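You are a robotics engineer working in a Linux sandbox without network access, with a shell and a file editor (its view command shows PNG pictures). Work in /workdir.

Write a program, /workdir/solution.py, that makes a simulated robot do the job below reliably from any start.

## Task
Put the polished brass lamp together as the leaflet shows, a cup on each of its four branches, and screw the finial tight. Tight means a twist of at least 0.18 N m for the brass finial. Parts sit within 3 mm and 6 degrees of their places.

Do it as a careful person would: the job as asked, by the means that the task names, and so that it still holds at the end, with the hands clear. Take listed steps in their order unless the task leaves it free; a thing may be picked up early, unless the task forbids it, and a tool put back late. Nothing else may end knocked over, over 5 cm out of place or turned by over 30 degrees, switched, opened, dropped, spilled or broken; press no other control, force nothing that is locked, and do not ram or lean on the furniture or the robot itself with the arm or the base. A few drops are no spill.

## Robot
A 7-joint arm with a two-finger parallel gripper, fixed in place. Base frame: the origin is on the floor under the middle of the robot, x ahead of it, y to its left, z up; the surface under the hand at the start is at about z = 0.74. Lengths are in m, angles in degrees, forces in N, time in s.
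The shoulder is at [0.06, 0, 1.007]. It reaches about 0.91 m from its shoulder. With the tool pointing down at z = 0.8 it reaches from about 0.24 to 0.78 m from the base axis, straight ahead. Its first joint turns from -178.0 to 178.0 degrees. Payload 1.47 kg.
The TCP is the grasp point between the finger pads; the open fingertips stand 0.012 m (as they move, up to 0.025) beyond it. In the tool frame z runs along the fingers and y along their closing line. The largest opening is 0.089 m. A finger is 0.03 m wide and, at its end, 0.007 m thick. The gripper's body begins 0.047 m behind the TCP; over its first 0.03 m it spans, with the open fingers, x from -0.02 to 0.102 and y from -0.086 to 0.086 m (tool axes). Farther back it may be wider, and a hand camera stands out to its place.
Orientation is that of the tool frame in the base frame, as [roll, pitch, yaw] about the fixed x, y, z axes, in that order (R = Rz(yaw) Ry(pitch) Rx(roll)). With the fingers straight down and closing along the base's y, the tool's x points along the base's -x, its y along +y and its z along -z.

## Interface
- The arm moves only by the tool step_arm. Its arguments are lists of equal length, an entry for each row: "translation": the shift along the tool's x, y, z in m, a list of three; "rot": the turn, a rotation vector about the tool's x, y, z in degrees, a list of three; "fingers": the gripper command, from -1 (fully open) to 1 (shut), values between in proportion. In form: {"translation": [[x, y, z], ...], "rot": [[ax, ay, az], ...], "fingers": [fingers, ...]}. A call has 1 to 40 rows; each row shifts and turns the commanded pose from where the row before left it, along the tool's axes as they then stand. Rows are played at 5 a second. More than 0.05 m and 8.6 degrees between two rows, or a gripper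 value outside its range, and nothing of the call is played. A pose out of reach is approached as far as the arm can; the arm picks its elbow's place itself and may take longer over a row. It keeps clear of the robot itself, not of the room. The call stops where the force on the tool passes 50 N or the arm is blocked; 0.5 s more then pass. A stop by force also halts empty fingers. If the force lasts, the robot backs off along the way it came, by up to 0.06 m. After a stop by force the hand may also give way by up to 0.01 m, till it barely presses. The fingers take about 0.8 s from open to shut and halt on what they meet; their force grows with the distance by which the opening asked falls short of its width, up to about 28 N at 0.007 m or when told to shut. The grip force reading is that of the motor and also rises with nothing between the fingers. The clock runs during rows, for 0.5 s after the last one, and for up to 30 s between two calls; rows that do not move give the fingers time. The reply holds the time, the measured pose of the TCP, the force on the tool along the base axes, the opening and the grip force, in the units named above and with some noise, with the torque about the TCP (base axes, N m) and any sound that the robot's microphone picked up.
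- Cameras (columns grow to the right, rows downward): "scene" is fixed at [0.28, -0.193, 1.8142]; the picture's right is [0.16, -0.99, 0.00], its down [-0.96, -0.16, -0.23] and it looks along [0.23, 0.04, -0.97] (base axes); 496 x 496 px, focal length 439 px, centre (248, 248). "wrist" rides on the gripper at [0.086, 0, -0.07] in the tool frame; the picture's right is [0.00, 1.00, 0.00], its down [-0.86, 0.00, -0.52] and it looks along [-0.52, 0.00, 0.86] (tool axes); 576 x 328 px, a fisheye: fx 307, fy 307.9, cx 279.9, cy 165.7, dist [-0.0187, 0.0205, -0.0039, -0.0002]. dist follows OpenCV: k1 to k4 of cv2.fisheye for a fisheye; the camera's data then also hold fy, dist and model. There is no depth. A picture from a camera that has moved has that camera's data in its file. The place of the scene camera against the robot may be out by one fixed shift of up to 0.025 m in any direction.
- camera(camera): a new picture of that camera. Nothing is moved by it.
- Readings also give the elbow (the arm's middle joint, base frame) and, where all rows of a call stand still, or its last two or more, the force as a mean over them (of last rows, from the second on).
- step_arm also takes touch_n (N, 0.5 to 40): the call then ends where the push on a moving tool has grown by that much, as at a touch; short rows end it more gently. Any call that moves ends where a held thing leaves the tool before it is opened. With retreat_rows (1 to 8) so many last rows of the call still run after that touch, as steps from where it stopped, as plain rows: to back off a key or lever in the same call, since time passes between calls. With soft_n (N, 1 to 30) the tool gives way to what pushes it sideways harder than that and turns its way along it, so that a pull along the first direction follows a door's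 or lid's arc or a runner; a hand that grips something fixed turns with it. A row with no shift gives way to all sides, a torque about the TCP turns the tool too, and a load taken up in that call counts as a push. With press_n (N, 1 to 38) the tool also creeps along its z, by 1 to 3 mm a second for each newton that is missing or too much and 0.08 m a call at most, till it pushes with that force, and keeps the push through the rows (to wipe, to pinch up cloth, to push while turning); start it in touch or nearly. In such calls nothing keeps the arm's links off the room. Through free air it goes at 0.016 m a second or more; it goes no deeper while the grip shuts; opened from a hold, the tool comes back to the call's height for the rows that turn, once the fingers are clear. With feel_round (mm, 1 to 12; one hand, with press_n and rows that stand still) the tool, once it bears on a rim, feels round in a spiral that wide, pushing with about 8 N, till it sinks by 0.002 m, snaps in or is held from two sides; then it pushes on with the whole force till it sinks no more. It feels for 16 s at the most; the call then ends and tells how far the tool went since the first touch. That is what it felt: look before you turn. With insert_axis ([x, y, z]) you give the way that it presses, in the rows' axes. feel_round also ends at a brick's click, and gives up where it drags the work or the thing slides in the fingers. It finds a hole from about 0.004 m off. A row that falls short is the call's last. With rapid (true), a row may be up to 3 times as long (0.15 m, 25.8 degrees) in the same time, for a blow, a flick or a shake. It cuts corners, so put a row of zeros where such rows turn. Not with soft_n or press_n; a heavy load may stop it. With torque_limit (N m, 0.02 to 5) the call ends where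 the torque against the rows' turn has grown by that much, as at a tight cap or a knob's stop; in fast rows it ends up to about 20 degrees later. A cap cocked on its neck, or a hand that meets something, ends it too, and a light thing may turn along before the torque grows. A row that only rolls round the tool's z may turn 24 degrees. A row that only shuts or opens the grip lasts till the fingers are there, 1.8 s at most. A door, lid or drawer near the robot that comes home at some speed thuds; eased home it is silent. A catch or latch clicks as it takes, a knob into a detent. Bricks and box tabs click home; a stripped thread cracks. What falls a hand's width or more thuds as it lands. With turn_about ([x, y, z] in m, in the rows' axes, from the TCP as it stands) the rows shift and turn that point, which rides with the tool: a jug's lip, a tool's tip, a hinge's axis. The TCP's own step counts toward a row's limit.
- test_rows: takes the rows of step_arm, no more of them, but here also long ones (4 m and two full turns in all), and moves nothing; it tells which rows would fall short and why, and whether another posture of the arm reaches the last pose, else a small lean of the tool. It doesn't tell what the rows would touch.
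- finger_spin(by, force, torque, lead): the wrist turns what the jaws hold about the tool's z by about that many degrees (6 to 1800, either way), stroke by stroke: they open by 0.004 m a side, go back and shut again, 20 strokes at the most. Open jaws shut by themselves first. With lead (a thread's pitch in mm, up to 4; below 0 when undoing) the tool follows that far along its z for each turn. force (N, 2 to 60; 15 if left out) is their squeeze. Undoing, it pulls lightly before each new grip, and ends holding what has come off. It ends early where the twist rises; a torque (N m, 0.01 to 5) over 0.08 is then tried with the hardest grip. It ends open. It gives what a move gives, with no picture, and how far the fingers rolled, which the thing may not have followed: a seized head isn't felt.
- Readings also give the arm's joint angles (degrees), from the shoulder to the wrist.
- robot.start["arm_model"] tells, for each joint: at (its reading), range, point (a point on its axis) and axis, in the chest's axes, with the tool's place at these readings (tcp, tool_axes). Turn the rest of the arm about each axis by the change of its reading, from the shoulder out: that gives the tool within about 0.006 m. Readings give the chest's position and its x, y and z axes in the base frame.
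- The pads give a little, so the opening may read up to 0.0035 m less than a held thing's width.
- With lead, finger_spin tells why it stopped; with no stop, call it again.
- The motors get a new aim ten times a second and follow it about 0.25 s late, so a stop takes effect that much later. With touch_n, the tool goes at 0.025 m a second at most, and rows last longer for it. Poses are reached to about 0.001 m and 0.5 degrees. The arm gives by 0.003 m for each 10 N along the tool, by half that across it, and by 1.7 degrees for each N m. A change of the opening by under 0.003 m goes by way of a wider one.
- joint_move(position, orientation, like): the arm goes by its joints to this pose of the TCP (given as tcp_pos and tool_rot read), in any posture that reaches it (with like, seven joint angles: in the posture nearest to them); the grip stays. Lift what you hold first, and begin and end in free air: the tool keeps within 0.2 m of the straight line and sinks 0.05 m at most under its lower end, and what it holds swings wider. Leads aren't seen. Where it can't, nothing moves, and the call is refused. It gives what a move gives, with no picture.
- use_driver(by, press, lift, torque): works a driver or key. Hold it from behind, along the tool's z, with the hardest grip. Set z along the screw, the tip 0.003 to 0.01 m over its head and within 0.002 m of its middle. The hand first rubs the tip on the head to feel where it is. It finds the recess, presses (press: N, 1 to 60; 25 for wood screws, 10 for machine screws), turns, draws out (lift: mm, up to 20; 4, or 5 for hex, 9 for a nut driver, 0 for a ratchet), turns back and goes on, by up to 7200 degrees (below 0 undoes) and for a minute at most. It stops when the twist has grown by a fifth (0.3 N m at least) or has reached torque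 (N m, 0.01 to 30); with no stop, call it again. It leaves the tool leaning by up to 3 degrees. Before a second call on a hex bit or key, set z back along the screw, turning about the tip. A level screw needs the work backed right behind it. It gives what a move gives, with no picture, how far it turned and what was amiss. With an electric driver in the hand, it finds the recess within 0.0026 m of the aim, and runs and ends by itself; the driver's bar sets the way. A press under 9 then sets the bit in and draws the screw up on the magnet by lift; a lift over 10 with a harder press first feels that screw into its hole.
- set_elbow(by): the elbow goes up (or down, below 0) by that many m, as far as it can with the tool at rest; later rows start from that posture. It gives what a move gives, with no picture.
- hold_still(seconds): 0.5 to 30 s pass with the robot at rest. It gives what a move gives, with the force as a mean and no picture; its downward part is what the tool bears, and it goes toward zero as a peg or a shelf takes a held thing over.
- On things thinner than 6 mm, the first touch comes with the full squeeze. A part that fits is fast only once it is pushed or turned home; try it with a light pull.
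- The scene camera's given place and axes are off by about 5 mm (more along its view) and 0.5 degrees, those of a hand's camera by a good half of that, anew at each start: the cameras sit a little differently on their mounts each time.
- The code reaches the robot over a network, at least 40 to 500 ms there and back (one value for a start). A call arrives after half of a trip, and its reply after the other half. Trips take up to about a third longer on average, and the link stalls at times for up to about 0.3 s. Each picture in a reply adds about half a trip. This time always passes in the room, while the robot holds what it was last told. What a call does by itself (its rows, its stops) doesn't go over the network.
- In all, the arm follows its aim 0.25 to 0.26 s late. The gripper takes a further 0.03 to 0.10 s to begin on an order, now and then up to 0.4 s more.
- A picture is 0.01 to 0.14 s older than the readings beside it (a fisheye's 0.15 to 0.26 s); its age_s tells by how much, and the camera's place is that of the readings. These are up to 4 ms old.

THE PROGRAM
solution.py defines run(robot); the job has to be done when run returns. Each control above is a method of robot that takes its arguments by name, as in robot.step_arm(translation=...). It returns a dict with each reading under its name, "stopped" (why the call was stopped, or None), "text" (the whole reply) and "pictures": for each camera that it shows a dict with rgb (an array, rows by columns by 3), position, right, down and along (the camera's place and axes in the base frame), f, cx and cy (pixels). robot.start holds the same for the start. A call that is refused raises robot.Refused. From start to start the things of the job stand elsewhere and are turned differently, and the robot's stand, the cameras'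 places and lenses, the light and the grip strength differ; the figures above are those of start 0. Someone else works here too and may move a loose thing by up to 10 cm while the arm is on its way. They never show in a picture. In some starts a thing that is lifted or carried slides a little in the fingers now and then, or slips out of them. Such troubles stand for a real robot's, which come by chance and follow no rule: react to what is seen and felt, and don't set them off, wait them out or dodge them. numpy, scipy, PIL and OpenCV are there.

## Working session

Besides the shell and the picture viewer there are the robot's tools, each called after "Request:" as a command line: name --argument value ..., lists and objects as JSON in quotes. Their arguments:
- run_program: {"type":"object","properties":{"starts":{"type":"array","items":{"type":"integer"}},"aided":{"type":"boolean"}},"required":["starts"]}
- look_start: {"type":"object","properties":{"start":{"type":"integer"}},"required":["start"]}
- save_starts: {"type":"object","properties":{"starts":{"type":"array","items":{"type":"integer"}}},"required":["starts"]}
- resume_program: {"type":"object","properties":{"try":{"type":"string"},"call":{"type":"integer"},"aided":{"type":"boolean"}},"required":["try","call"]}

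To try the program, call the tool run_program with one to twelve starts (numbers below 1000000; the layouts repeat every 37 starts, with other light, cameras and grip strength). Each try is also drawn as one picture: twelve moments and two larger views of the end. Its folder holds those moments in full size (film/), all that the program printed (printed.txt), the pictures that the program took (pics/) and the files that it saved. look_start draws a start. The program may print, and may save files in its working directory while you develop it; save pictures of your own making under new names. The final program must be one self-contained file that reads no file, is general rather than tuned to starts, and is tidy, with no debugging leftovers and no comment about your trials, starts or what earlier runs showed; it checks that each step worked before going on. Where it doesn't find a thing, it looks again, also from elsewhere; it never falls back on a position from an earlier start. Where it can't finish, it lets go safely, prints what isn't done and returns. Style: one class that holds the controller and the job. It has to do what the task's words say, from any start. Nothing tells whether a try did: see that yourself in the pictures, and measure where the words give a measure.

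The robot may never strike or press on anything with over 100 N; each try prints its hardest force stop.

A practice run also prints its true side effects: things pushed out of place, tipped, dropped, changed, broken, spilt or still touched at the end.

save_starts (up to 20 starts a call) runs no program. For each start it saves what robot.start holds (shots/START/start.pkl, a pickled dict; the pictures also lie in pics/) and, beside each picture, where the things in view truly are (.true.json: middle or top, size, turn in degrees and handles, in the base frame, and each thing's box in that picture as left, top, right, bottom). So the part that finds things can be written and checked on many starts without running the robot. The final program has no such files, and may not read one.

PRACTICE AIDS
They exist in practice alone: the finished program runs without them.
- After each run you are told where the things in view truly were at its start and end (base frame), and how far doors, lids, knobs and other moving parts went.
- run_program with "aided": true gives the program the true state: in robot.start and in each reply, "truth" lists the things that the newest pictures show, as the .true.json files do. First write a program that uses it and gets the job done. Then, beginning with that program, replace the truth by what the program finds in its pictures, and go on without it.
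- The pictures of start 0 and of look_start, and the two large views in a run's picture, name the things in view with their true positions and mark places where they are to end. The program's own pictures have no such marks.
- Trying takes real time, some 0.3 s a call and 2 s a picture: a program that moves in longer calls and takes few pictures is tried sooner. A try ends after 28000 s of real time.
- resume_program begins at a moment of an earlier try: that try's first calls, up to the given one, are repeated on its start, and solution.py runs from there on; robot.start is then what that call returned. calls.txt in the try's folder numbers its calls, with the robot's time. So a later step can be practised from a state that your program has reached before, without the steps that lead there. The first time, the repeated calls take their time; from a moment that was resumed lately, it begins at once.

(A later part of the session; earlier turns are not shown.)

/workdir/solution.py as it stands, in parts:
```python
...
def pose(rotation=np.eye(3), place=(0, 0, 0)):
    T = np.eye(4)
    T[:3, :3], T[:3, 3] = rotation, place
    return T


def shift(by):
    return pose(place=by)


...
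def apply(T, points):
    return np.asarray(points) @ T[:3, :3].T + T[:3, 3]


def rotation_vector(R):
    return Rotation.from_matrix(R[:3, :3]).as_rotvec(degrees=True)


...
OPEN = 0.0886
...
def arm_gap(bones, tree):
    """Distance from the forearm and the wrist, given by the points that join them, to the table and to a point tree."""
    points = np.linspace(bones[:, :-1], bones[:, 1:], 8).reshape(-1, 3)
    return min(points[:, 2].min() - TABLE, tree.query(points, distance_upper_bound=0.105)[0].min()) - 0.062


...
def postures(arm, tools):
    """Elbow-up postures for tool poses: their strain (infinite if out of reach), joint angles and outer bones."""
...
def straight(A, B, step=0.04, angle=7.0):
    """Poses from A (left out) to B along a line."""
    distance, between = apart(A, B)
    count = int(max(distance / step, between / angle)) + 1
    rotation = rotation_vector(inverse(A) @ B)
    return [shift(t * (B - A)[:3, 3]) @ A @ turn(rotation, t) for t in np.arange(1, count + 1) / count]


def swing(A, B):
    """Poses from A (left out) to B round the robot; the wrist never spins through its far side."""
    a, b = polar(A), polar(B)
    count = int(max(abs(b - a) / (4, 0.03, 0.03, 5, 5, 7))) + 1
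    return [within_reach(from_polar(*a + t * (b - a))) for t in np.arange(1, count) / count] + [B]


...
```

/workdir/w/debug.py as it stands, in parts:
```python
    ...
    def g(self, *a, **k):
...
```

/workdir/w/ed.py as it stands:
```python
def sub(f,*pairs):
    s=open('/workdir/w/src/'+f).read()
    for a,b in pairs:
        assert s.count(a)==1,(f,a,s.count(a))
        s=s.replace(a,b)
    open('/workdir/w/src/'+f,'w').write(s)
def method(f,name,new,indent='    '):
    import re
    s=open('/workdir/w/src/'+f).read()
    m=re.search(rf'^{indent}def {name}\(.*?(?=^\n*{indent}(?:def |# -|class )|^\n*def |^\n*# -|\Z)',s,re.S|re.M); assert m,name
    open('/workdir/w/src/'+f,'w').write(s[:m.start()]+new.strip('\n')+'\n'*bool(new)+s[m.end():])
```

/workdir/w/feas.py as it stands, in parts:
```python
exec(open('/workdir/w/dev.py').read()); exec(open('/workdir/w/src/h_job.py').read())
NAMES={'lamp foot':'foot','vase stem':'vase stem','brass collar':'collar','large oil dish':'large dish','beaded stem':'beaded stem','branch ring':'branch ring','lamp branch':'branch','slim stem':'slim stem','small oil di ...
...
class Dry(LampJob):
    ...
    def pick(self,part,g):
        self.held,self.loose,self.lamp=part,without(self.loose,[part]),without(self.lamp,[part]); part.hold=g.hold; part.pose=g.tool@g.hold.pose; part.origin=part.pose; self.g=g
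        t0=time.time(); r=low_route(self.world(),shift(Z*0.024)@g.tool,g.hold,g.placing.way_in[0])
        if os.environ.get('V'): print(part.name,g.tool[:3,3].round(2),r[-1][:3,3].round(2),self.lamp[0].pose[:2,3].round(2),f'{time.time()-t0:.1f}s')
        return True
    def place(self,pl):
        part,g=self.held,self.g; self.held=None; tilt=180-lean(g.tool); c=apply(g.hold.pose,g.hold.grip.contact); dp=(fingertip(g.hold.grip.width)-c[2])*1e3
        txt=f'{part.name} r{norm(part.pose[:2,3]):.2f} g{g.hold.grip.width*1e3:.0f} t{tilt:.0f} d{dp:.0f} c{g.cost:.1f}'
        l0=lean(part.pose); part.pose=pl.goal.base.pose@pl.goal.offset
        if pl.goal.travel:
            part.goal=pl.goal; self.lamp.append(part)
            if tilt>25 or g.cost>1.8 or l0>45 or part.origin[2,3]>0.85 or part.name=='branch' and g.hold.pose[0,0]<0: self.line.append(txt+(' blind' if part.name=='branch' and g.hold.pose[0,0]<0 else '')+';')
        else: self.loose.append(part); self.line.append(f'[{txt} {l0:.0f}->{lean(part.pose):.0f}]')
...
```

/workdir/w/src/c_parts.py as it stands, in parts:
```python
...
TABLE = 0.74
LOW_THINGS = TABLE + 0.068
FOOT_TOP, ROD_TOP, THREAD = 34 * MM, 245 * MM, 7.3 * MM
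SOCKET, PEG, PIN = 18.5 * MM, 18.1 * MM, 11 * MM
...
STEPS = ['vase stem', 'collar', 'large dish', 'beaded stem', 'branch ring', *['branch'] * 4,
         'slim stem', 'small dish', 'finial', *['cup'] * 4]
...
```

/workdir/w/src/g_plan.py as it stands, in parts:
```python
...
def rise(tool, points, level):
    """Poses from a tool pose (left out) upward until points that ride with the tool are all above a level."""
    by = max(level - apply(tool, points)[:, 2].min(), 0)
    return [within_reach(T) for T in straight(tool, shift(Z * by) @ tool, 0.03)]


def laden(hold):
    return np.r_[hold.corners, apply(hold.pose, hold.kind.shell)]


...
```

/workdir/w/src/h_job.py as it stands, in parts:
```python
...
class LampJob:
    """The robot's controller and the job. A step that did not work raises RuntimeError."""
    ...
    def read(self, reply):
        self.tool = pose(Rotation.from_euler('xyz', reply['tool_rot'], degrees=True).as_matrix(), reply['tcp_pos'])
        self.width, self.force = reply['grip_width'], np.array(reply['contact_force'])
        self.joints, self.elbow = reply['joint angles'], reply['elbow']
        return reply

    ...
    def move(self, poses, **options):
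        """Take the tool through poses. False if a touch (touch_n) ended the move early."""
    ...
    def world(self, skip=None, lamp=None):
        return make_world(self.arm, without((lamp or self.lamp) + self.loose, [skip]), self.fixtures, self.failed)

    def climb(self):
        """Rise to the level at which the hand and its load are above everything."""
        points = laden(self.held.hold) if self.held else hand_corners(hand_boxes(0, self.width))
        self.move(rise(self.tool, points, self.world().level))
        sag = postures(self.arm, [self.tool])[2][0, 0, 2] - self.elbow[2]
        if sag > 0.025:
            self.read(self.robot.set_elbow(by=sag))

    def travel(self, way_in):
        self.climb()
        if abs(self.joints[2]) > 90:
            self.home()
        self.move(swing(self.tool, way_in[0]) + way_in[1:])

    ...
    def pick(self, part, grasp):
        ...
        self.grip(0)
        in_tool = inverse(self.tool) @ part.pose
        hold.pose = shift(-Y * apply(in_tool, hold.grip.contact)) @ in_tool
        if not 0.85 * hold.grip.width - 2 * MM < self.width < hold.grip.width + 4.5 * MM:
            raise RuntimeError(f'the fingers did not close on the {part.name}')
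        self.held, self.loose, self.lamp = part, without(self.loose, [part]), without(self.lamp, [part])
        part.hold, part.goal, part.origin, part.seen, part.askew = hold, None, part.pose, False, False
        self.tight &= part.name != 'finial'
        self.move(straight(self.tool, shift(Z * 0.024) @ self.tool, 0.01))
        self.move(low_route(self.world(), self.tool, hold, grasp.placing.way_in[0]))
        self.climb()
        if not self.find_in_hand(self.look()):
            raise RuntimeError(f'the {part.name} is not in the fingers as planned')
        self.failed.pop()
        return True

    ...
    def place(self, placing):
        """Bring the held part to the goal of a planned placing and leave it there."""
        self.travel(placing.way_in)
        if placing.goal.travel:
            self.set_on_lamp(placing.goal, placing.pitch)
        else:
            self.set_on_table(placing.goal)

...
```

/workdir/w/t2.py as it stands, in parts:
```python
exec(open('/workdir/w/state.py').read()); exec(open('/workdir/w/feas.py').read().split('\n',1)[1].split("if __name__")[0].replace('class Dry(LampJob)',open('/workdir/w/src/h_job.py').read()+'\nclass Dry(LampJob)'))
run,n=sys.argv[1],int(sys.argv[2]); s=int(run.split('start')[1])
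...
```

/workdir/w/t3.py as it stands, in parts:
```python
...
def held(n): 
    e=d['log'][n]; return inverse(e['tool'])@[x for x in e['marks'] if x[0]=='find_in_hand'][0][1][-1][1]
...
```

View /workdir/w/m0.png

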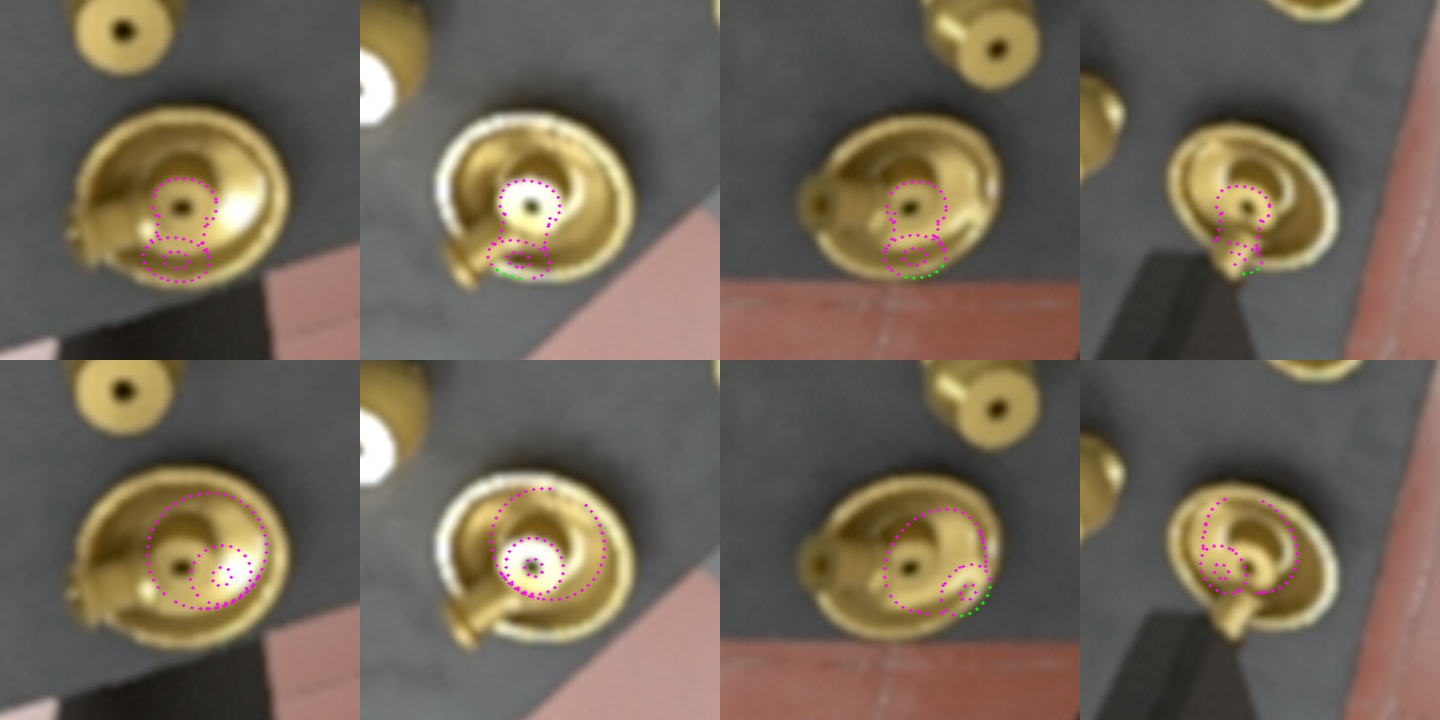

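```bash
cd /workdir; cp -r w/src w/src_020; cat > /tmp/e3.py <<'EOF'
exec(open('/workdir/w/ed.py').read())
method('g_plan.py','low_route','''
def low_route(world, tool, hold, end):
    """Poses that carry a load just over the low things toward an end, as far as there is room to rise again,
    and whether they get there."""
    load, tall = laden(hold), cKDTree(world.points[world.points[:, 2] > LOW_THINGS, :2])

    def low(T):
        return shift(Z * (CARRYING_LEVEL - apply(T, load)[:, 2].min())) @ T

    def roomy(T):
        tools = [T] + rise(T, load, world.level)
        strain, _, bones = postures(world.arm, tools)
        gap = tall.query(np.r_[apply(T, load), apply(tools[-1], load)][:, :2], distance_upper_bound=0.05)[0].min()
        return strain.max() < 1 and min(gap, arm_gap(bones, world.tree)) > 0.035

    whole = [low(T) for T in [tool] + swing(low(tool), low(end))]
    route = list(itertools.takewhile(roomy, whole))
    return route, len(route) == len(whole)
''','')
sub('c_parts.py',('LOW_THINGS = TABLE + 0.068\n','LOW_THINGS, CARRYING_LEVEL = TABLE + 0.068, TABLE + 0.083\n'))
sub('h_job.py',
('''        self.move(straight(self.tool, shift(Z * 0.024) @ self.tool, 0.01))
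        self.move(low_route(self.world(), self.tool, hold, grasp.placing.way_in[0]))
        self.climb()
''','''        free = shift(Z * 0.024) @ self.tool
        self.move(straight(self.tool, free, 0.01) + rise(free, laden(hold), CARRYING_LEVEL))
'''),
('''        self.travel(placing.way_in)
        if placing.goal.travel:''','''        route, arrives = low_route(self.world(), self.tool, self.held.hold, placing.way_in[-1])
        if route:
            self.move(route + placing.way_in[-1:] * arrives)
        if not arrives:
            self.travel(placing.way_in)
        if placing.goal.travel:'''))
EOF
python /tmp/e3.py
cat > w/drops.py <<'EOF'
# ---- practice only: open the fingers at a random moment of some carries
RNG = None
_pick2 = LampJob.pick
def pick(self, part, grasp):
    global RNG
    RNG = RNG or np.random.default_rng(int(abs(self.lamp[0].pose[0, 3]) * 1e7))
    self.drops = getattr(self, 'drops', Counter()); self.due = None
    if self.drops[part.name] < STEPS.count(part.name) and RNG.random() < 0.5: self.due = int(RNG.integers(4, 26))
    return _pick2(self, part, grasp)
LampJob.pick = pick
for _n in ('set_on_lamp', 'set_on_table'):
    def _g(self, *a, _f=getattr(LampJob, _n)):
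        self.due = None; return _f(self, *a)
    setattr(LampJob, _n, _g)
_play2 = LampJob.play
def play(self, steps, **o):
    if self.held and getattr(self, 'due', None) is not None and not o:
        if self.due < len(steps):
            k, self.due = self.due, None; self.drops[self.held.name] += 1; op = 1 - 2 * (self.width + 0.008) / OPEN
            steps = steps[:k + 1] + [pose()] * 2
            self.read(self.robot.step_arm(translation=[s[:3, 3].tolist() for s in steps], rot=[rotation_vector(s).tolist() for s in steps], fingers=[1.0] * k + [max(op, -1)] * 3))
            print('DROP', self.held.name, (self.tool[:3, 3] * 1e3).round()); self.due = None
            steps = [pose()]
        else: self.due -= len(steps)
    return _play2(self, steps, **o)
LampJob.play = play
SPANS = SPANS[:4]
EOF
cat > w/build.sh <<'EOF'
#!/bin/bash
cd /workdir; cat w/src/[a-h]_*.py > solution.py; [ "$1" = final ] || cat w/debug.py >> solution.py; [ "$1" = drops ] && cat w/drops.py >> solution.py; python -c "import ast;ast.parse(open('solution.py').read())" && wc -l solution.py
EOF
python - <<'EOF'
s=open('/workdir/w/feas.py').read()
import re
s=re.sub(r"\n        t0=time.time\(\); r=low_route.*?\n        return True","; return True",s,flags=re.S)
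s=s.replace("part,g=self.held,self.g; self.held=None;","part,g=self.held,self.g\n        if os.environ.get('V'):\n            r,ok=low_route(self.world(),shift(Z*0.08)@g.tool,g.hold,pl.way_in[-1]); print(part.name,g.tool[:3,3].round(2),r and r[-1][:3,3].round(2),len(r),ok,pl.way_in[-1][:3,3].round(2))\n        self.held=None;")
open('/workdir/w/feas.py','w').write(s)
EOF
w/build.sh drops; export OMP_NUM_THREADS=1; (V=1 python w/feas.py 12 > /tmp/a.txt & V=1 python w/feas.py 7 > /tmp/b.txt; wait); cat /tmp/a.txt /tmp/b.txt
```

```text
1714 solution.py
vase stem [ 0.41 -0.14  0.77] [ 0.47 -0.13  0.85] 5 False [ 0.58 -0.09  1.04]
collar [0.46 0.32 0.76] [0.58 0.05 0.85] 10 False [ 0.58 -0.09  1.03]
large dish [0.49 0.12 0.78] [0.54 0.05 0.86] 6 False [ 0.58 -0.09  1.04]
beaded stem [0.33 0.1  0.78] [0.43 0.06 0.86] 5 False [ 0.58 -0.09  1.05]
branch ring [0.57 0.29 0.76] [0.61 0.11 0.85] 7 False [ 0.58 -0.09  1.03]
branch [ 0.58 -0.35  0.8 ] [ 0.6  -0.28  0.87] 8 False [ 0.62 -0.07  1.02]
branch [ 0.45 -0.5   0.79] [ 0.55 -0.26  0.87] 14 False [ 0.55 -0.11  1.02]
branch [ 0.48 -0.24  0.79] [ 0.48 -0.24  0.87] 1 False [ 0.6  -0.12  1.02]
branch [ 0.35 -0.44  0.79] [ 0.49 -0.28  0.87] 9 False [ 0.56 -0.05  1.02]
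slim stem [0.41 0.   0.79] [] 0 False [ 0.58 -0.09  1.05]
small dish [ 0.33 -0.12  0.77] [ 0.33 -0.12  0.86] 1 False [ 0.58 -0.09  1.04]
cup [ 0.69 -0.51  0.78] [ 0.62 -0.3   0.86] 7 False [ 0.49 -0.14  1.01]
cup [ 0.67 -0.43  0.78] [ 0.67 -0.33  0.86] 3 False [ 0.53 -0.    1.01]
cup [ 0.55 -0.45  0.78] [ 0.6  -0.33  0.86] 4 False [ 0.63 -0.17  1.01]
cup [ 0.32 -0.26  0.78] [ 0.39 -0.25  0.86] 3 False [ 0.67 -0.04  1.01]
12 64s <19s> cup r0.87 g46 t28 d15 c1.4;
cup [0.72 0.06 0.78] [0.59 0.21 0.86] 5 False [0.32 0.3  0.81]
vase stem [0.37 0.36 0.77] [0.4  0.35 0.85] 4 False [0.5  0.3  1.04]
collar [0.15 0.5  0.76] [0.4  0.39 0.85] 9 False [0.5  0.3  1.03]
large dish [0.2  0.34 0.78] [0.34 0.35 0.86] 7 False [0.5  0.3  1.04]
beaded stem [0.25 0.47 0.78] [0.36 0.42 0.86] 6 False [0.5  0.3  1.05]
branch ring [0.4  0.55 0.76] [0.44 0.47 0.85] 7 False [0.5  0.3  1.03]
branch [0.75 0.24 0.77] [0.75 0.24 0.85] 1 False [0.23 0.41 0.8 ]
branch [0.22 0.42 0.76] [0.29 0.42 0.85] 4 False [0.56 0.27 1.  ]
branch [0.68 0.31 0.79] [] 0 False [0.46 0.31 1.02]
branch [0.64 0.13 0.8 ] [0.63 0.16 0.87] 4 False [0.51 0.34 1.02]
branch [0.81 0.03 0.79] [0.74 0.18 0.87] 4 False [0.18 0.42 0.82]
branch [0.18 0.42 0.79] [0.27 0.4  0.87] 4 False [0.49 0.26 1.02]
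slim stem [0.48 0.54 0.79] [0.48 0.54 0.87] 1 False [0.5  0.3  1.05]
small dish [0.38 0.18 0.77] [] 0 False [0.5  0.3  1.04]
cup [ 0.64 -0.02  0.78] [0.58 0.1  0.86] 4 False [0.47 0.2  1.01]
cup [ 0.54 -0.04  0.78] [0.54 0.06 0.86] 4 False [0.4  0.32 1.01]
cup [0.5  0.08 0.78] [0.5  0.08 0.86] 1 False [0.52 0.39 1.01]
cup [0.32 0.3  0.78] [] 0 False [0.59 0.27 1.01]
7 74s [cup r0.72 g46 t0 d15 c1.7 0->0] <25s> [branch r0.86 g21 t11 d4 c2.6 91->91] branch r0.46 g71 t4 d5 c1.7; branch r0.77 g7 t0 d11 c1.0 blind; [branch r0.80 g7 t20 d11 c0.9 4->4]
```

Request:
run_program --starts '[52,53,55,58,59,61,62,63,65,67]' --aided true

```text
start 52: the program ran to its end; ended at 341 s after 153 calls; force stops 0; side effects: none; picture: runs/021_start52/film.png
truly, at the start (base frame, m): lamp foot middle [0.539, -0.186, 0.862], turned -89.0 degrees; vase stem middle [0.578, 0.17, 0.763], turned 70.0 degrees; brass collar middle [0.475, 0.213, 0.748], turned 20.0 degrees; large oil dish middle [0.398, 0.063, 0.753], turned -16.0 degrees; beaded stem middle [0.543, -0.066, 0.759], turned 154.0 degrees; branch ring middle [0.629, 0.029, 0.75], turned 54.0 degrees; slim stem middle [0.653, -0.065, 0.755], turned 112.0 degrees; small oil dish middle [0.386, -0.169, 0.75], turned -119.0 degrees; lamp branch middle [0.396, -0.565, 0.763], turned 10.0 degrees; oil cup middle [0.551, -0.469, 0.754], turned -150.0 degrees; lamp branch middle [0.645, -0.213, 0.763], turned 94.0 degrees; oil cup middle [0.381, -0.297, 0.754], turned -154.0 degrees; lamp branch middle [0.647, -0.453, 0.763], turned 100.0 degrees; oil cup middle [0.306, -0.274, 0.754], turned 17.0 degrees; lamp branch middle [0.545, -0.553, 0.763], turned -160.0 degrees; oil cup middle [0.453, -0.481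, 0.754], turned 83.0 degrees
truly, at the end (base frame, m): lamp foot middle [0.539, -0.186, 0.862], turned -89.0 degrees; vase stem middle [0.578, 0.17, 0.763], turned 70.0 degrees; brass collar middle [0.475, 0.213, 0.748], turned 20.0 degrees; large oil dish middle [0.398, 0.063, 0.753], turned -16.0 degrees; beaded stem middle [0.543, -0.066, 0.759], turned 154.0 degrees; branch ring middle [0.629, 0.029, 0.75], turned 54.0 degrees; slim stem middle [0.653, -0.065, 0.755], turned 112.0 degrees; small oil dish middle [0.386, -0.169, 0.75], turned -119.0 degrees; lamp branch middle [0.396, -0.565, 0.763], turned 10.0 degrees; oil cup middle [0.454, -0.44, 0.756], turned -79.0 degrees; lamp branch middle [0.344, -0.402, 0.748], turned -134.0 degrees; oil cup middle [0.381, -0.297, 0.754], turned -154.0 degrees; lamp branch middle [0.615, -0.468, 0.748], turned 98.0 degrees; oil cup middle [0.306, -0.274, 0.754], turned 17.0 degrees; lamp branch middle [0.545, -0.553, 0.763], turned -160.0 degrees; oil cup middle [0.453, -0.482, 0.754], turned 82.0 degrees
                                                                                                                                                                                                                                                                                                                                                                                                                                                                                                                                                                                                                                                                                                                                                                                                                                                                                                                                                                                                                                                                                                                                                                                                                                                                                                                                                                          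                                                                                                                                                                                                                                                                                                                                                                                                                                                                                                                                                                                                                                                                                                                                                                                                                                                                                                                                                                                                                                                                                                                                                                                                                        .

start 53: the program ran to its end; ended at 536 s after 254 calls; force stops 0; side effects: lp vase on the floor; picture: runs/021_start53/film.png
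truly, at the start (base frame, m): lamp foot middle [0.549, -0.033, 0.862], turned -90.0 degrees; vase stem middle [0.376, 0.037, 0.763], turned 12.0 degrees; brass collar middle [0.52, 0.389, 0.748], turned 137.0 degrees; large oil dish middle [0.402, 0.235, 0.753], turned 125.0 degrees; beaded stem middle [0.576, 0.301, 0.759], turned -174.0 degrees; branch ring middle [0.38, 0.427, 0.75], turned -95.0 degrees; slim stem middle [0.554, 0.177, 0.755], turned -72.0 degrees; small oil dish middle [0.402, -0.065, 0.75], turned -81.0 degrees; lamp branch middle [0.662, -0.1, 0.763], turned -90.0 degrees; oil cup middle [0.435, -0.512, 0.754], turned -116.0 degrees; lamp branch middle [0.321, -0.399, 0.763], turned -94.0 degrees; oil cup middle [0.773, -0.355, 0.754], turned -74.0 degrees; lamp branch middle [0.51, -0.166, 0.763], turned -177.0 degrees; oil cup middle [0.473, -0.397, 0.754], turned 102.0 degrees; lamp branch middle [0.683, -0.325, 0.763], turned 28.0 degrees; oil cup middle [0.643, -0.511, 0.754], turned -99.0 degrees
truly, at the end (base frame, m): lamp foot middle [0.549, -0.033, 0.862], turned -90.0 degrees; vase stem middle [0.284, 0.01, 0.019], turned -47.0 degrees; brass collar middle [0.52, 0.389, 0.748], turned 137.0 degrees; large oil dish middle [0.402, 0.235, 0.753], turned 125.0 degrees; beaded stem middle [0.576, 0.301, 0.759], turned -174.0 degrees; branch ring middle [0.38, 0.427, 0.75], turned -95.0 degrees; slim stem middle [0.554, 0.177, 0.755], turned -72.0 degrees; small oil dish middle [0.342, -0.242, 0.75], turned -97.0 degrees; lamp branch middle [0.46, 0.119, 0.748], turned 150.0 degrees; oil cup middle [0.435, -0.512, 0.754], turned -116.0 degrees; lamp branch middle [0.321, -0.399, 0.763], turned -94.0 degrees; oil cup middle [0.773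, -0.355, 0.754], turned -74.0 degrees; lamp branch middle [0.51, -0.166, 0.763], turned -177.0 degrees; oil cup middle [0.473, -0.397, 0.754], turned 102.0 degrees; lamp branch middle [0.683, -0.325, 0.763], turned 28.0 degrees; oil cup middle [0.643, -0.511, 0.754], turned -99.0 degrees
                                                                                                                                                                                                                                                                                                                                                                                                                                                                                                                                                                                                                                                                                                                                                                                                                                                                                                                                                                                                                                                                                                                                                                                                                                                                                                                                                                                                                                                                                                                                                                                                                                                                                                                                                                                                                                                                                                                                                                                                                                                                                                                                                                                              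                                                                                                                                                                                                                                                                                                                                                                                                    .

start 55: the program ran to its end; ended at 418 s after 206 calls; force stops 0; side effects: none; picture: runs/021_start55/film.png
truly, at the start (base frame, m): lamp foot middle [0.484, 0.402, 0.862], turned -39.0 degrees; vase stem middle [0.39, 0.211, 0.763], turned -139.0 degrees; brass collar middle [0.047, 0.486, 0.748], turned -144.0 degrees; large oil dish middle [0.285, 0.477, 0.753], turned -25.0 degrees; beaded stem middle [0.225, 0.67, 0.759], turned -113.0 degrees; branch ring middle [0.128, 0.549, 0.75], turned 114.0 degrees; slim stem middle [0.379, 0.566, 0.755], turned 170.0 degrees; small oil dish middle [0.157, 0.362, 0.75], turned -123.0 degrees; lamp branch middle [0.374, 0.272, 0.763], turned -125.0 degrees; oil cup middle [0.514, 0.124, 0.754], turned 3.0 degrees; lamp branch middle [0.663, 0.174, 0.78], turned -23.0 degrees; oil cup middle [0.545, 0.023, 0.754], turned -132.0 degrees; lamp branch middle [0.681, 0.217, 0.78], turned -23.0 degrees; oil cup middle [0.615, -0.04, 0.754], turned -173.0 degrees; lamp branch middle [0.807, 0.266, 0.763], turned -37.0 degrees; oil cup middle [0.793, 0.078, 0.754], turned -147.0 degrees
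truly, at the end (base frame, m): lamp foot middle [0.484, 0.402, 0.862], turned -39.0 degrees; vase stem middle [0.39, 0.211, 0.763], turned -139.0 degrees; brass collar middle [0.047, 0.486, 0.748], turned -144.0 degrees; large oil dish middle [0.285, 0.477, 0.753], turned -25.0 degrees; beaded stem middle [0.225, 0.67, 0.759], turned -113.0 degrees; branch ring middle [0.128, 0.549, 0.75], turned 114.0 degrees; slim stem middle [0.379, 0.566, 0.755], turned 170.0 degrees; small oil dish middle [0.157, 0.362, 0.75], turned -123.0 degrees; lamp branch middle [0.352, 0.29, 0.748], turned -123.0 degrees; oil cup middle [0.514, 0.124, 0.754], turned 3.0 degrees; lamp branch middle [0.662, 0.172, 0.78], turned -27.0 degrees; oil cup middle [0.543, 0.037, 0.754], turned -100.0 degrees; lamp branch middle [0.682, 0.218, 0.78], turned -21.0 degrees; oil cup middle [0.42, 0.251, 0.754], turned -126.0 degrees; lamp branch middle [0.807, 0.266, 0.763], turned -37.0 degrees; oil cup middle [0.698, 0.185, 0.782], turned -166.0 degrees
                                                                                                                                                                                                                                                                                                                                                                                                                                                                                                                                                                                                                                                                                                                                                                                                                                                                                                                                                                                                                                                                                                                                                                                                                                                                                                                                                                                                               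                                                                                                                                                                                                                                                                                                                                                                                                                                                                                                                                                                                                                                                                                                                                                                                                                                                                                                                                                                                                                                                                                                                                                                                   .

start 58: the program ran to its end; ended at 1085 s after 517 calls; force stops 0; side effects: lp collar was dropped, not set down; lp nave was dropped, not set down; lp branch3 was dropped, not set down; picture: runs/021_start58/film.png
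truly, at the start (base frame, m): lamp foot middle [0.444, -0.07, 0.862], turned 159.0 degrees; vase stem middle [0.615, -0.157, 0.763], turned 39.0 degrees; brass collar middle [0.577, 0.203, 0.748], turned -77.0 degrees; large oil dish middle [0.401, 0.123, 0.753], turned 176.0 degrees; beaded stem middle [0.546, 0.123, 0.759], turned -36.0 degrees; branch ring middle [0.741, 0.074, 0.75], turned 166.0 degrees; slim stem middle [0.589, -0.227, 0.755], turned -161.0 degrees; small oil dish middle [0.313, -0.295, 0.75], turned -4.0 degrees; lamp branch middle [0.434, -0.391, 0.773], turned -167.0 degrees; oil cup middle [0.376, -0.52, 0.754], turned 3.0 degrees; lamp branch middle [0.56, -0.277, 0.763], turned -171.0 degrees; oil cup middle [0.309, -0.527, 0.754], turned -70.0 degrees; lamp branch middle [0.556, -0.445, 0.77], turned 165.0 degrees; oil cup middle [0.488, -0.665, 0.754], turned -15.0 degrees; lamp branch middle [0.68, -0.494, 0.763], turned 114.0 degrees; oil cup middle [0.603, -0.53, 0.754], turned -144.0 degrees
truly, at the end (base frame, m): lamp foot middle [0.444, -0.07, 0.862], turned 159.0 degrees; large oil dish middle [0.444, -0.071, 0.849], turned 113.0 degrees; beaded stem middle [0.444, -0.071, 0.881], turned -97.0 degrees; branch ring middle [0.444, -0.069, 0.91], turned 117.0 degrees; slim stem middle [0.589, -0.227, 0.755], turned -161.0 degrees; small oil dish middle [0.313, -0.295, 0.75], turned -4.0 degrees; lamp branch middle [0.45, -0.392, 0.773], turned -170.0 degrees; oil cup middle [0.376, -0.52, 0.754], turned 3.0 degrees; lamp branch middle [0.541, 0.16, 0.748], turned -60.0 degrees; oil cup middle [0.309, -0.527, 0.754], turned -70.0 degrees; lamp branch middle [0.565, -0.452, 0.77], turned 162.0 degrees; oil cup middle [0.488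, -0.665, 0.754], turned -15.0 degrees; lamp branch middle [0.71, -0.404, 0.748], turned -140.0 degrees; oil cup middle [0.603, -0.53, 0.754], turned -144.0 degrees; brass finial middle [0.456, -0.279, 0.77], turned 75.0 degrees; branch stand middle [0.533, -0.398, 0.756], turned -87.0 degrees
                                                                                                                                                                                                                                                                                                                                                                                                                                                                                                                                                                                                                                                                                                                                                                                                                                                                                                                                                                                                                                                                                                                                                                                                                                                                                                                                                                                                                                                                                                                                                                                                                                                                                                                                                                                                                                                                                                                                                                                                                                                                                                                                                                                         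                                                                                                                                                                                                                                                                                                                                                                                                         .

start 59: the program ran to its end; ended at 486 s after 236 calls; force stops 0; side effects: none; picture: runs/021_start59/film.png
truly, at the start (base frame, m): lamp foot middle [0.541, -0.114, 0.862], turned -84.0 degrees; vase stem middle [0.394, 0.271, 0.763], turned 42.0 degrees; brass collar middle [0.614, 0.036, 0.748], turned -170.0 degrees; large oil dish middle [0.432, 0.142, 0.753], turned -87.0 degrees; beaded stem middle [0.362, -0.009, 0.759], turned -176.0 degrees; branch ring middle [0.609, 0.177, 0.75], turned 94.0 degrees; slim stem middle [0.525, 0.008, 0.755], turned -179.0 degrees; small oil dish middle [0.359, -0.228, 0.75], turned -47.0 degrees; lamp branch middle [0.482, -0.337, 0.779], turned 14.0 degrees; oil cup middle [0.363, -0.374, 0.754], turned -82.0 degrees; lamp branch middle [0.663, -0.27, 0.763], turned -108.0 degrees; oil cup middle [0.414, -0.457, 0.754], turned -154.0 degrees; lamp branch middle [0.37, -0.103, 0.763], turned 117.0 degrees; oil cup middle [0.355, -0.564, 0.754], turned 101.0 degrees; lamp branch middle [0.603, -0.387, 0.763], turned 170.0 degrees; oil cup middle [0.696, -0.442, 0.754], turned 59.0 degrees
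truly, at the end (base frame, m): lamp foot middle [0.541, -0.114, 0.862], turned -84.0 degrees; vase stem middle [0.537, 0.011, 0.763], turned 52.0 degrees; brass collar middle [0.614, 0.036, 0.748], turned -170.0 degrees; large oil dish middle [0.432, 0.142, 0.753], turned -87.0 degrees; beaded stem middle [0.362, -0.009, 0.759], turned -176.0 degrees; branch ring middle [0.609, 0.177, 0.75], turned 94.0 degrees; slim stem middle [0.401, -0.301, 0.751], turned -120.0 degrees; small oil dish middle [0.359, -0.228, 0.75], turned -47.0 degrees; lamp branch middle [0.482, -0.337, 0.779], turned 14.0 degrees; oil cup middle [0.363, -0.374, 0.754], turned -82.0 degrees; lamp branch middle [0.663, -0.27, 0.763], turned -108.0 degrees; oil cup middle [0.414, -0.457, 0.754], turned -154.0 degrees; lamp branch middle [0.37, -0.103, 0.763], turned 117.0 degrees; oil cup middle [0.355, -0.564, 0.754], turned 101.0 degrees; lamp branch middle [0.603, -0.387, 0.763], turned 170.0 degrees; oil cup middle [0.696, -0.442, 0.754], turned 59.0 degrees
                                                                                                                                                                                                                                                                                                                                                                                                                                                                                                                                                                                                                                                                                                                                                                                                                                                                                                                                                                                                                                                                                                                                                                                                                                                                                                                                                                                                    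                                                                                                                                                                                                                                                                                                                                                                                                                                                                                                                                                                                                                                                                                                                                                                                                                                                                                                                                                                                                                                                                                                                                                                                              .

start 61: the program ran to its end; ended at 1471 s after 738 calls; force stops 0; side effects: lp cup0 was dropped, not set down; lp big was dropped, not set down; lp small was dropped, not set down; picture: runs/021_start61/film.png
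truly, at the start (base frame, m): lamp foot middle [0.449, 0.312, 0.862], turned 47.0 degrees; vase stem middle [0.225, 0.321, 0.763], turned -58.0 degrees; brass collar middle [0.349, 0.567, 0.748], turned -9.0 degrees; large oil dish middle [0.298, 0.407, 0.753], turned -138.0 degrees; beaded stem middle [0.12, 0.638, 0.759], turned -150.0 degrees; branch ring middle [0.468, 0.503, 0.75], turned -157.0 degrees; slim stem middle [0.406, 0.468, 0.755], turned 71.0 degrees; small oil dish middle [0.337, 0.22, 0.75], turned 55.0 degrees; lamp branch middle [0.622, 0.386, 0.763], turned -54.0 degrees; oil cup middle [0.468, 0.138, 0.754], turned 122.0 degrees; lamp branch middle [0.824, 0.14, 0.763], turned 69.0 degrees; oil cup middle [0.418, 0.071, 0.754], turned 146.0 degrees; lamp branch middle [0.685, -0.038, 0.763], turned -32.0 degrees; oil cup middle [0.617, -0.079, 0.754], turned 0.0 degrees; lamp branch middle [0.715, 0.041, 0.763], turned -39.0 degrees; oil cup middle [0.774, 0.328, 0.754], turned -57.0 degrees
truly, at the end (base frame, m): lamp foot middle [0.449, 0.309, 0.862], turned 45.0 degrees; large oil dish middle [0.449, 0.309, 0.849], turned 113.0 degrees; beaded stem middle [0.264, 0.47, 0.756], turned 56.0 degrees; branch ring middle [0.468, 0.503, 0.75], turned -157.0 degrees; slim stem middle [0.406, 0.468, 0.755], turned 71.0 degrees; small oil dish middle [0.329, 0.21, 0.75], turned 47.0 degrees; lamp branch middle [0.622, 0.386, 0.763], turned -54.0 degrees; oil cup middle [0.963, 0.383, 0.754], turned 111.0 degrees; lamp branch middle [0.824, 0.14, 0.763], turned 69.0 degrees; oil cup middle [0.378, 0.121, 0.754], turned 141.0 degrees; lamp branch middle [0.685, -0.038, 0.763], turned -32.0 degrees; oil cup middle [0.24, 0.4, 0.754], turned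 15.0 degrees; lamp branch middle [0.715, 0.041, 0.763], turned -39.0 degrees; oil cup middle [0.18, 0.52, 0.754], turned 47.0 degrees; brass finial middle [0.503, 0.041, 0.77], turned -76.0 degrees
                                                                                                                                                                                                                                                                                                                                                                                                                                                                                                                                                                                                                                                                                                                                                                                                                                                                                                                                                                                                                                                                                                                                                                                                                                                                                                                                                                                                                                                                                                                                                                                                                                                                                                                                                                                                                                                                                                                                                                                                                                                                                                                                                                                                                                                                                         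                                                                                                                                                                                                                                                                                                         .

start 62: the program ran to its end; ended at 1023 s after 521 calls; force stops 0; side effects: none; picture: runs/021_start62/film.png
truly, at the start (base frame, m): lamp foot middle [0.577, 0.075, 0.862], turned -84.0 degrees; vase stem middle [0.435, 0.133, 0.763], turned -100.0 degrees; brass collar middle [0.367, 0.363, 0.748], turned -98.0 degrees; large oil dish middle [0.468, 0.247, 0.753], turned -92.0 degrees; beaded stem middle [0.452, 0.44, 0.759], turned 48.0 degrees; branch ring middle [0.62, 0.368, 0.75], turned 30.0 degrees; slim stem middle [0.671, 0.222, 0.755], turned 12.0 degrees; small oil dish middle [0.347, 0.037, 0.75], turned -94.0 degrees; lamp branch middle [0.433, -0.154, 0.763], turned 12.0 degrees; oil cup middle [0.631, -0.372, 0.754], turned -141.0 degrees; lamp branch middle [0.362, -0.308, 0.763], turned -85.0 degrees; oil cup middle [0.479, -0.276, 0.754], turned -147.0 degrees; lamp branch middle [0.596, -0.133, 0.78], turned -79.0 degrees; oil cup middle [0.386, -0.069, 0.754], turned -25.0 degrees; lamp branch middle [0.696, -0.103, 0.748], turned -81.0 degrees; oil cup middle [0.649, -0.277, 0.754], turned 175.0 degrees
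truly, at the end (base frame, m): lamp foot middle [0.577, 0.075, 0.862], turned -84.0 degrees; large oil dish middle [0.577, 0.075, 0.849], turned -23.0 degrees; beaded stem middle [0.747, 0.367, 0.756], turned 2.0 degrees; branch ring middle [0.574, 0.339, 0.75], turned 26.0 degrees; slim stem middle [0.671, 0.222, 0.755], turned 12.0 degrees; small oil dish middle [0.421, -0.22, 0.75], turned -141.0 degrees; lamp branch middle [0.433, -0.154, 0.763], turned 12.0 degrees; oil cup middle [0.631, -0.372, 0.754], turned -141.0 degrees; lamp branch middle [0.362, -0.308, 0.763], turned -85.0 degrees; oil cup middle [0.479, -0.276, 0.754], turned -147.0 degrees; lamp branch middle [0.596, -0.133, 0.78], turned -79.0 degrees; oil cup middle [0.399, 0.26, 0.754], turned 16.0 degrees; lamp branch middle [0.696, -0.103, 0.748], turned -81.0 degrees; oil cup middle [0.649, -0.277, 0.754], turned 175.0 degrees; brass finial middle [0.341, -0.395, 0.77], turned -64.0 degrees; branch stand middle [0.572, -0.131, 0.756], turned -79.0 degrees
                                                                                                                                                                                                                                                                                                                                                                                                                                                                                                                                                                                                                                                                                                                                                                                                                                                                                                                                                                                                                                                                                                                                                                                                                                                                                                                                                                                                         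                                                                                                                                                                                                                                                                                                                                                                                                                                                                                                                                                                                                                                                                                                                                                                                                                                                                                                                                                                                                                                                                                                                                                                                         .

start 63: the program ran to its end; ended at 1753 s after 796 calls; force stops 0; side effects: none; picture: runs/021_start63/film.png
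truly, at the start (base frame, m): lamp foot middle [0.556, 0.25, 0.862], turned 41.0 degrees; vase stem middle [0.34, 0.464, 0.763], turned 118.0 degrees; brass collar middle [0.641, 0.573, 0.748], turned 159.0 degrees; large oil dish middle [0.455, 0.451, 0.753], turned -89.0 degrees; beaded stem middle [0.491, 0.679, 0.759], turned -17.0 degrees; branch ring middle [0.573, 0.439, 0.75], turned -84.0 degrees; slim stem middle [0.319, 0.299, 0.755], turned 21.0 degrees; small oil dish middle [0.347, 0.206, 0.75], turned -81.0 degrees; lamp branch middle [0.528, 0.116, 0.773], turned -179.0 degrees; oil cup middle [0.725, -0.156, 0.754], turned -79.0 degrees; lamp branch middle [0.528, -0.042, 0.769], turned 90.0 degrees; oil cup middle [0.616, -0.056, 0.754], turned 9.0 degrees; lamp branch middle [0.565, 0.047, 0.78], turned -89.0 degrees; oil cup middle [0.467, -0.09, 0.754], turned 68.0 degrees; lamp branch middle [0.64, 0.051, 0.767], turned -21.0 degrees; oil cup middle [0.342, -0.146, 0.754], turned 128.0 degrees
truly, at the end (base frame, m): lamp foot middle [0.556, 0.25, 0.862], turned 41.0 degrees; large oil dish middle [0.557, 0.251, 0.849], turned 151.0 degrees; branch ring middle [0.556, 0.251, 0.91], turned -19.0 degrees; slim stem middle [0.319, 0.299, 0.755], turned 21.0 degrees; small oil dish middle [0.347, 0.206, 0.75], turned -81.0 degrees; lamp branch middle [0.531, 0.192, 0.855], turned -152.0 degrees; oil cup middle [0.725, -0.156, 0.754], turned -79.0 degrees; lamp branch middle [0.576, 0.309, 0.926], turned 71.0 degrees; oil cup middle [0.399, 0.319, 0.754], turned 45.0 degrees; lamp branch middle [0.498, 0.272, 0.926], turned 161.0 degrees; oil cup middle [0.439, -0.1, 0.754], turned 82.0 degrees; lamp branch middle [0.614, 0.231, 0.926],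 turned -19.0 degrees; oil cup middle [0.342, -0.146, 0.754], turned 128.0 degrees; brass finial middle [0.359, 0.44, 0.77], turned 120.0 degrees; branch stand middle [0.542, 0.054, 0.756], turned -89.0 degrees
                                                                                                                                                                                                                                                                                                                                                                                                                                                                                                                                                                                                                                                                                                                                                                                                                                                                                                                                                                                                                                                                                                                                                                                                                                                                                                                                                                                                                                                                                                                                                                                                                                                                                                                                                                                                                                                                                                                                                                                                                                                                                                                                                                                                                                                                             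                                                                                                                                                                                                                                                                                                                     .

start 65: the program ran to its end; ended at 2050 s after 950 calls; force stops 0; side effects: lp finial on the floor; picture: runs/021_start65/film.png
truly, at the start (base frame, m): lamp foot middle [0.574, -0.029, 0.862], turned -15.0 degrees; vase stem middle [0.593, 0.117, 0.763], turned 56.0 degrees; brass collar middle [0.317, 0.345, 0.748], turned 164.0 degrees; large oil dish middle [0.386, 0.188, 0.753], turned -118.0 degrees; beaded stem middle [0.517, 0.409, 0.759], turned 41.0 degrees; branch ring middle [0.448, 0.328, 0.75], turned 105.0 degrees; slim stem middle [0.438, 0.062, 0.755], turned -168.0 degrees; small oil dish middle [0.349, -0.136, 0.75], turned 74.0 degrees; lamp branch middle [0.348, -0.304, 0.763], turned 2.0 degrees; oil cup middle [0.579, -0.392, 0.754], turned -173.0 degrees; lamp branch middle [0.373, -0.22, 0.763], turned 178.0 degrees; oil cup middle [0.414, -0.535, 0.754], turned -179.0 degrees; lamp branch middle [0.662, -0.387, 0.763], turned 121.0 degrees; oil cup middle [0.491, -0.449, 0.754], turned -8.0 degrees; lamp branch middle [0.61, -0.28, 0.77], turned -157.0 degrees; oil cup middle [0.484, -0.376, 0.754], turned 61.0 degrees
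truly, at the end (base frame, m): lamp foot middle [0.574, -0.027, 0.862], turned -17.0 degrees; large oil dish middle [0.574, -0.026, 0.849], turned 112.0 degrees; small oil dish middle [0.573, -0.027, 0.96], turned 112.0 degrees; lamp branch middle [0.522, -0.06, 0.926], turned -147.0 degrees; oil cup middle [0.579, -0.392, 0.754], turned -173.0 degrees; lamp branch middle [0.624, 0.007, 0.926], turned 33.0 degrees; oil cup middle [0.414, -0.535, 0.754], turned -179.0 degrees; lamp branch middle [0.54, 0.024, 0.926], turned 123.0 degrees; oil cup middle [0.491, -0.449, 0.754], turned -8.0 degrees; lamp branch middle [0.606, -0.079, 0.926], turned -57.0 degrees; oil cup middle [0.484, -0.376, 0.754], turned 61.0 degrees; brass finial middle [0.189, -0.432, 0.017], turned -170.0 degrees; branch stand middle [0.516, -0.228, 0.756], turned -96.0 degrees; leaflet middle [0.849, -0.09, 0.873], turned -87.0 degrees
                                                                                                                                                                                                                                                                                                                                                                                                                                                                                                                                                                                                                                                                                                                                                                                                                                                                                                                                                                                                                                                                                                                                                                                                                                                                                                                                                                                                                                                                                                                                   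                                                                                                                                                                                                                                                                                                                                                                                                                                                                                                                                                                                                                                                                                                                                                                                                                                                                                                                                                                                                                                                               .

start 67: the program ran to its end; ended at 2043 s after 920 calls; force stops 0; side effects: lp branch1 was dropped, not set down; lp big was dropped, not set down; lp vase was dropped, not set down; lp branch3 was dropped, not set down; picture: runs/021_start67/film.png
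truly, at the start (base frame, m): lamp foot middle [0.528, -0.085, 0.862], turned 177.0 degrees; vase stem middle [0.59, -0.233, 0.763], turned 75.0 degrees; brass collar middle [0.42, 0.228, 0.748], turned 160.0 degrees; large oil dish middle [0.31, -0.013, 0.753], turned -39.0 degrees; beaded stem middle [0.472, 0.124, 0.759], turned -24.0 degrees; branch ring middle [0.518, 0.235, 0.75], turned -39.0 degrees; slim stem middle [0.296, 0.197, 0.755], turned 55.0 degrees; small oil dish middle [0.345, -0.24, 0.75], turned 34.0 degrees; lamp branch middle [0.468, -0.542, 0.763], turned -80.0 degrees; oil cup middle [0.528, -0.642, 0.754], turned -80.0 degrees; lamp branch middle [0.541, -0.308, 0.748], turned -180.0 degrees; oil cup middle [0.309, -0.409, 0.754], turned -6.0 degrees; lamp branch middle [0.619, -0.505, 0.763], turned 13.0 degrees; oil cup middle [0.28, -0.645, 0.754], turned 22.0 degrees; lamp branch middle [0.526, -0.437, 0.779], turned 21.0 degrees; oil cup middle [0.284, -0.53, 0.754], turned -165.0 degrees
truly, at the end (base frame, m): lamp foot middle [0.529, -0.082, 0.862], turned 177.0 degrees; large oil dish middle [0.529, -0.081, 0.849], turned -113.0 degrees; beaded stem middle [0.53, -0.082, 0.881], turned -111.0 degrees; branch ring middle [0.53, -0.081, 0.91], turned -153.0 degrees; slim stem middle [0.296, 0.197, 0.755], turned 55.0 degrees; small oil dish middle [0.381, -0.201, 0.75], turned 111.0 degrees; lamp branch middle [0.584, -0.053, 0.926], turned 27.0 degrees; oil cup middle [0.528, -0.642, 0.754], turned -80.0 degrees; lamp branch middle [0.583, -0.348, 0.785], turned -143.0 degrees; oil cup middle [0.309, -0.409, 0.754], turned -6.0 degrees; lamp branch middle [0.502, -0.026, 0.926], turned 117.0 degrees; oil cup middle [0.28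, -0.645, 0.754], turned 22.0 degrees; lamp branch middle [0.557, -0.136, 0.926], turned -63.0 degrees; oil cup middle [0.284, -0.53, 0.754], turned -165.0 degrees; brass finial middle [0.468, -0.222, 0.757], turned -180.0 degrees; branch stand middle [0.49, -0.4, 0.756], turned -90.0 degrees
                                                                                                                                                                                                                                                                                                                                                                                                                                                                                                                                                                                                                                                                                                                                                                                                                                                                                                                                                                                                                                                                                                                                                                                                                                                                                                                                                                                                                                                                                                                                                                                                                                                                                                                                                                                                                                                                                                                                                                                                                                                                                                                                                                                          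                                                                                                                                                                                                                                                                                                                                                                                                        .
```

```bash
cd /workdir; cat > w/dr.py <<'EOF'
import sys,re,glob
for r in sorted(glob.glob(f'runs/{sys.argv[1]}*')):
    print('==',r); L=[re.sub(' +',' ',l.strip()) for l in open(r+'/printed.txt')]; last=''
    for i,l in enumerate(L):
        if l.startswith('DROP'): last=l
        if l.startswith('Trouble'):
            if 'slipped' in l:
                nm=l.split('the ')[1].split(' has')[0]; s=next((x for x in L[i:] if ' survey ' in x),''); b=next((x for x in L[i::-1] if ' survey ' in x),'')
                old=[x.split(' q')[0].strip() for x in b.split('survey')[-1].split(';')]
                def same(x):
                    m=re.match(r'(.*) (-?\d+),(-?\d+) (\d+)',x)
                    return any((k:=re.match(r'(.*) (-?\d+),(-?\d+) (\d+)',o)) and k[1]==m[1] and abs(int(k[2])-int(m[2]))+abs(int(k[3])-int(m[3]))<8 for o in old)
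                print('  ',last or 'SLIP '+nm,'->',s.split(' ')[1] if s else '',[x.strip() for x in s.split('survey')[-1].split(';') if x.strip() and not same(x.strip())][:4]); last=''
            else: print('     ',l[9:110])
        if 'assembled' in l: print('   OK')
EOF
python w/dr.py 021 | uniq -c | cut -c6-190
```

```text
 1 == runs/021_start52
 1    DROP branch [ 616. -217. 1110.] -> #36 ['branch 628,-447 102 q45']
 1       the branch is not in the fingers as planned
 1    DROP branch [ 512. -430. 854.] -> #53 ['branch 535,-434 104 q52', 'branch 616,-468 91 q48']
 1    DROP cup [ 428. -431. 860.] ->  []
 1 == runs/021_start53
 1    DROP branch [663. -83. 933.] -> #40 ['small dish 342,-241 0 q69', 'branch 646,69 91 q54']
 1    DROP vase stem [ 444. 19. 1123.] -> #67 ['branch 460,120 91 q60', 'finial 380,-120 0 q44']
 2       no vase stem is to be seen
 1 == runs/021_start55
 1    DROP cup [746. 134. 861.] -> #36 ['cup 745,2 180 q57']
 1    DROP cup [368. 290. 860.] -> #55 ['branch 352,290 91 q61', 'cup 420,252 180 q53']
 1    DROP cup [599. 2. 834.] -> #72 ['cup 543,37 180 q46']
 1    DROP cup [652. 206. 878.] ->  []
 1 == runs/021_start58
 1    DROP collar [ 530. 45. 1112.] -> #46 ['collar 487,31 0 q74']
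 1    DROP branch ring [ 610. 23. 1112.] -> #83 ['branch ring 669,42 0 q54']
 1    DROP branch [ 593. -174. 1088.] -> #108 ['branch 560,-308 87 q36', 'branch 523,-313 99 q30']
 1       the hand met something on its way to the branch
 1       the fingers did not close on the branch
 1    DROP branch [ 562. -312. 1004.] ->  []
 1 == runs/021_start59
 1       the slim stem is not where it was seen
 1    DROP vase stem [ 537. 11. 1120.] -> #57 ['vase stem 537,15 0 q69', 'slim stem 521,61 0 q71']
 1    DROP slim stem [520. 60. 988.] -> #74 ['slim stem 648,-111 90 q50']
 1    SLIP vase stem ->  []
 1 == runs/021_start61
 1    DROP small dish [ 339. 217. 1127.] -> #36 ['small dish 328,210 0 q66']
 1    DROP cup [402. 160. 833.] -> #63 ['cup 500,62 0 q67', 'cup 180,519 0 q66', 'cup 377,121 180 q51']
 1    DROP cup [483. 60. 807.] -> #80 ['cup 481,60 0 q66']
 1    DROP large dish [ 326. 393. 1069.] -> #123 ['large dish 308,387 0 q62', 'cup 480,140 0 q67', 'finial 561,-0 0 q45']
 1       the beaded stem is not where it was seen
 1    DROP cup [ 480. 139. 1008.] -> #181 []
 1    DROP cup [ 484. 136. 1098.] -> #206 ['cup 964,385 180 q47', 'cup 240,400 0 q66']
 1    SLIP beaded stem ->  []
 1 == runs/021_start62
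 1    DROP small dish [374. -4. 858.] -> #36 ['small dish 361,20 0 q71']
 1       the collar is not where it was seen
 1    DROP collar [391. 404. 844.] -> #95 ['collar 305,504 0 q69']
 1    DROP beaded stem [488. 388. 864.] -> #130 ['beaded stem 748,367 90 q49']
 1       the branch ring cannot be set down as it is held
 1    DROP branch ring [ 562. 329. 1115.] -> #155 ['branch ring 574,339 0 q57', 'cup 399,260 0 q71']
 1       there is no way to take the beaded stem
 1 == runs/021_start63
 1    DROP collar [634. 539. 854.] -> #58 ['collar 637,588 0 q67', 'cup 439,-100 0 q58', 'cup 400,320 0 q67', 'finial 341,61 0 q48']
 1    DROP beaded stem [518. 607. 863.] -> #97 ['beaded stem 396,595 90 q42']
 1    DROP branch [ 531. 216. 1141.] -> #145 []
 4       no branch is to be seen
 1 == runs/021_start65
 1    DROP collar [479. 212. 846.] -> #50 ['collar 472,213 88 q51', 'slim stem 541,220 0 q71']
 1    DROP branch [ 666. -394. 874.] -> #92 ['branch 684,-430 4 q47']
 1    DROP branch [ 469. -190. 875.] -> #137 ['branch 475,-191 93 q58']
 1    DROP branch [ 597. -65. 1058.] -> #160 ['branch 709,-142 91 q57']
 1    DROP branch [ 674. -136. 940.] -> #181 ['branch 729,-195 91 q49']
 1       the finial is not in the fingers as planned
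 1    SLIP finial -> #251 []
 2       no finial is to be seen
 1 == runs/021_start67
 1    DROP vase stem [ 526. -84. 1120.] -> #36 ['vase stem 316,-284 78 q35', 'finial 468,-222 86 q58']
 1       the vase stem is not where it was seen
 1    SLIP collar -> #81 []
 1    DROP collar [421. 225. 847.] -> #103 ['collar 358,265 0 q71']
 1    DROP large dish [ 380. -27. 1008.] -> #128 ['large dish 380,-29 0 q67']
 1    DROP branch [ 551. -248. 1125.] -> #165 ['branch 528,-464 84 q54', 'branch 577,-437 92 q51']
 1    DROP branch [ 579. -368. 855.] -> #188 ['branch 575,-352 3 q26']
 1    DROP branch [ 492. -424. 1113.] -> #209 ['branch 535,-406 86 q53', 'branch 563,-364 4 q21']
 3       the branch is not where it was seen
 1       the hand met something on its way to the branch
```

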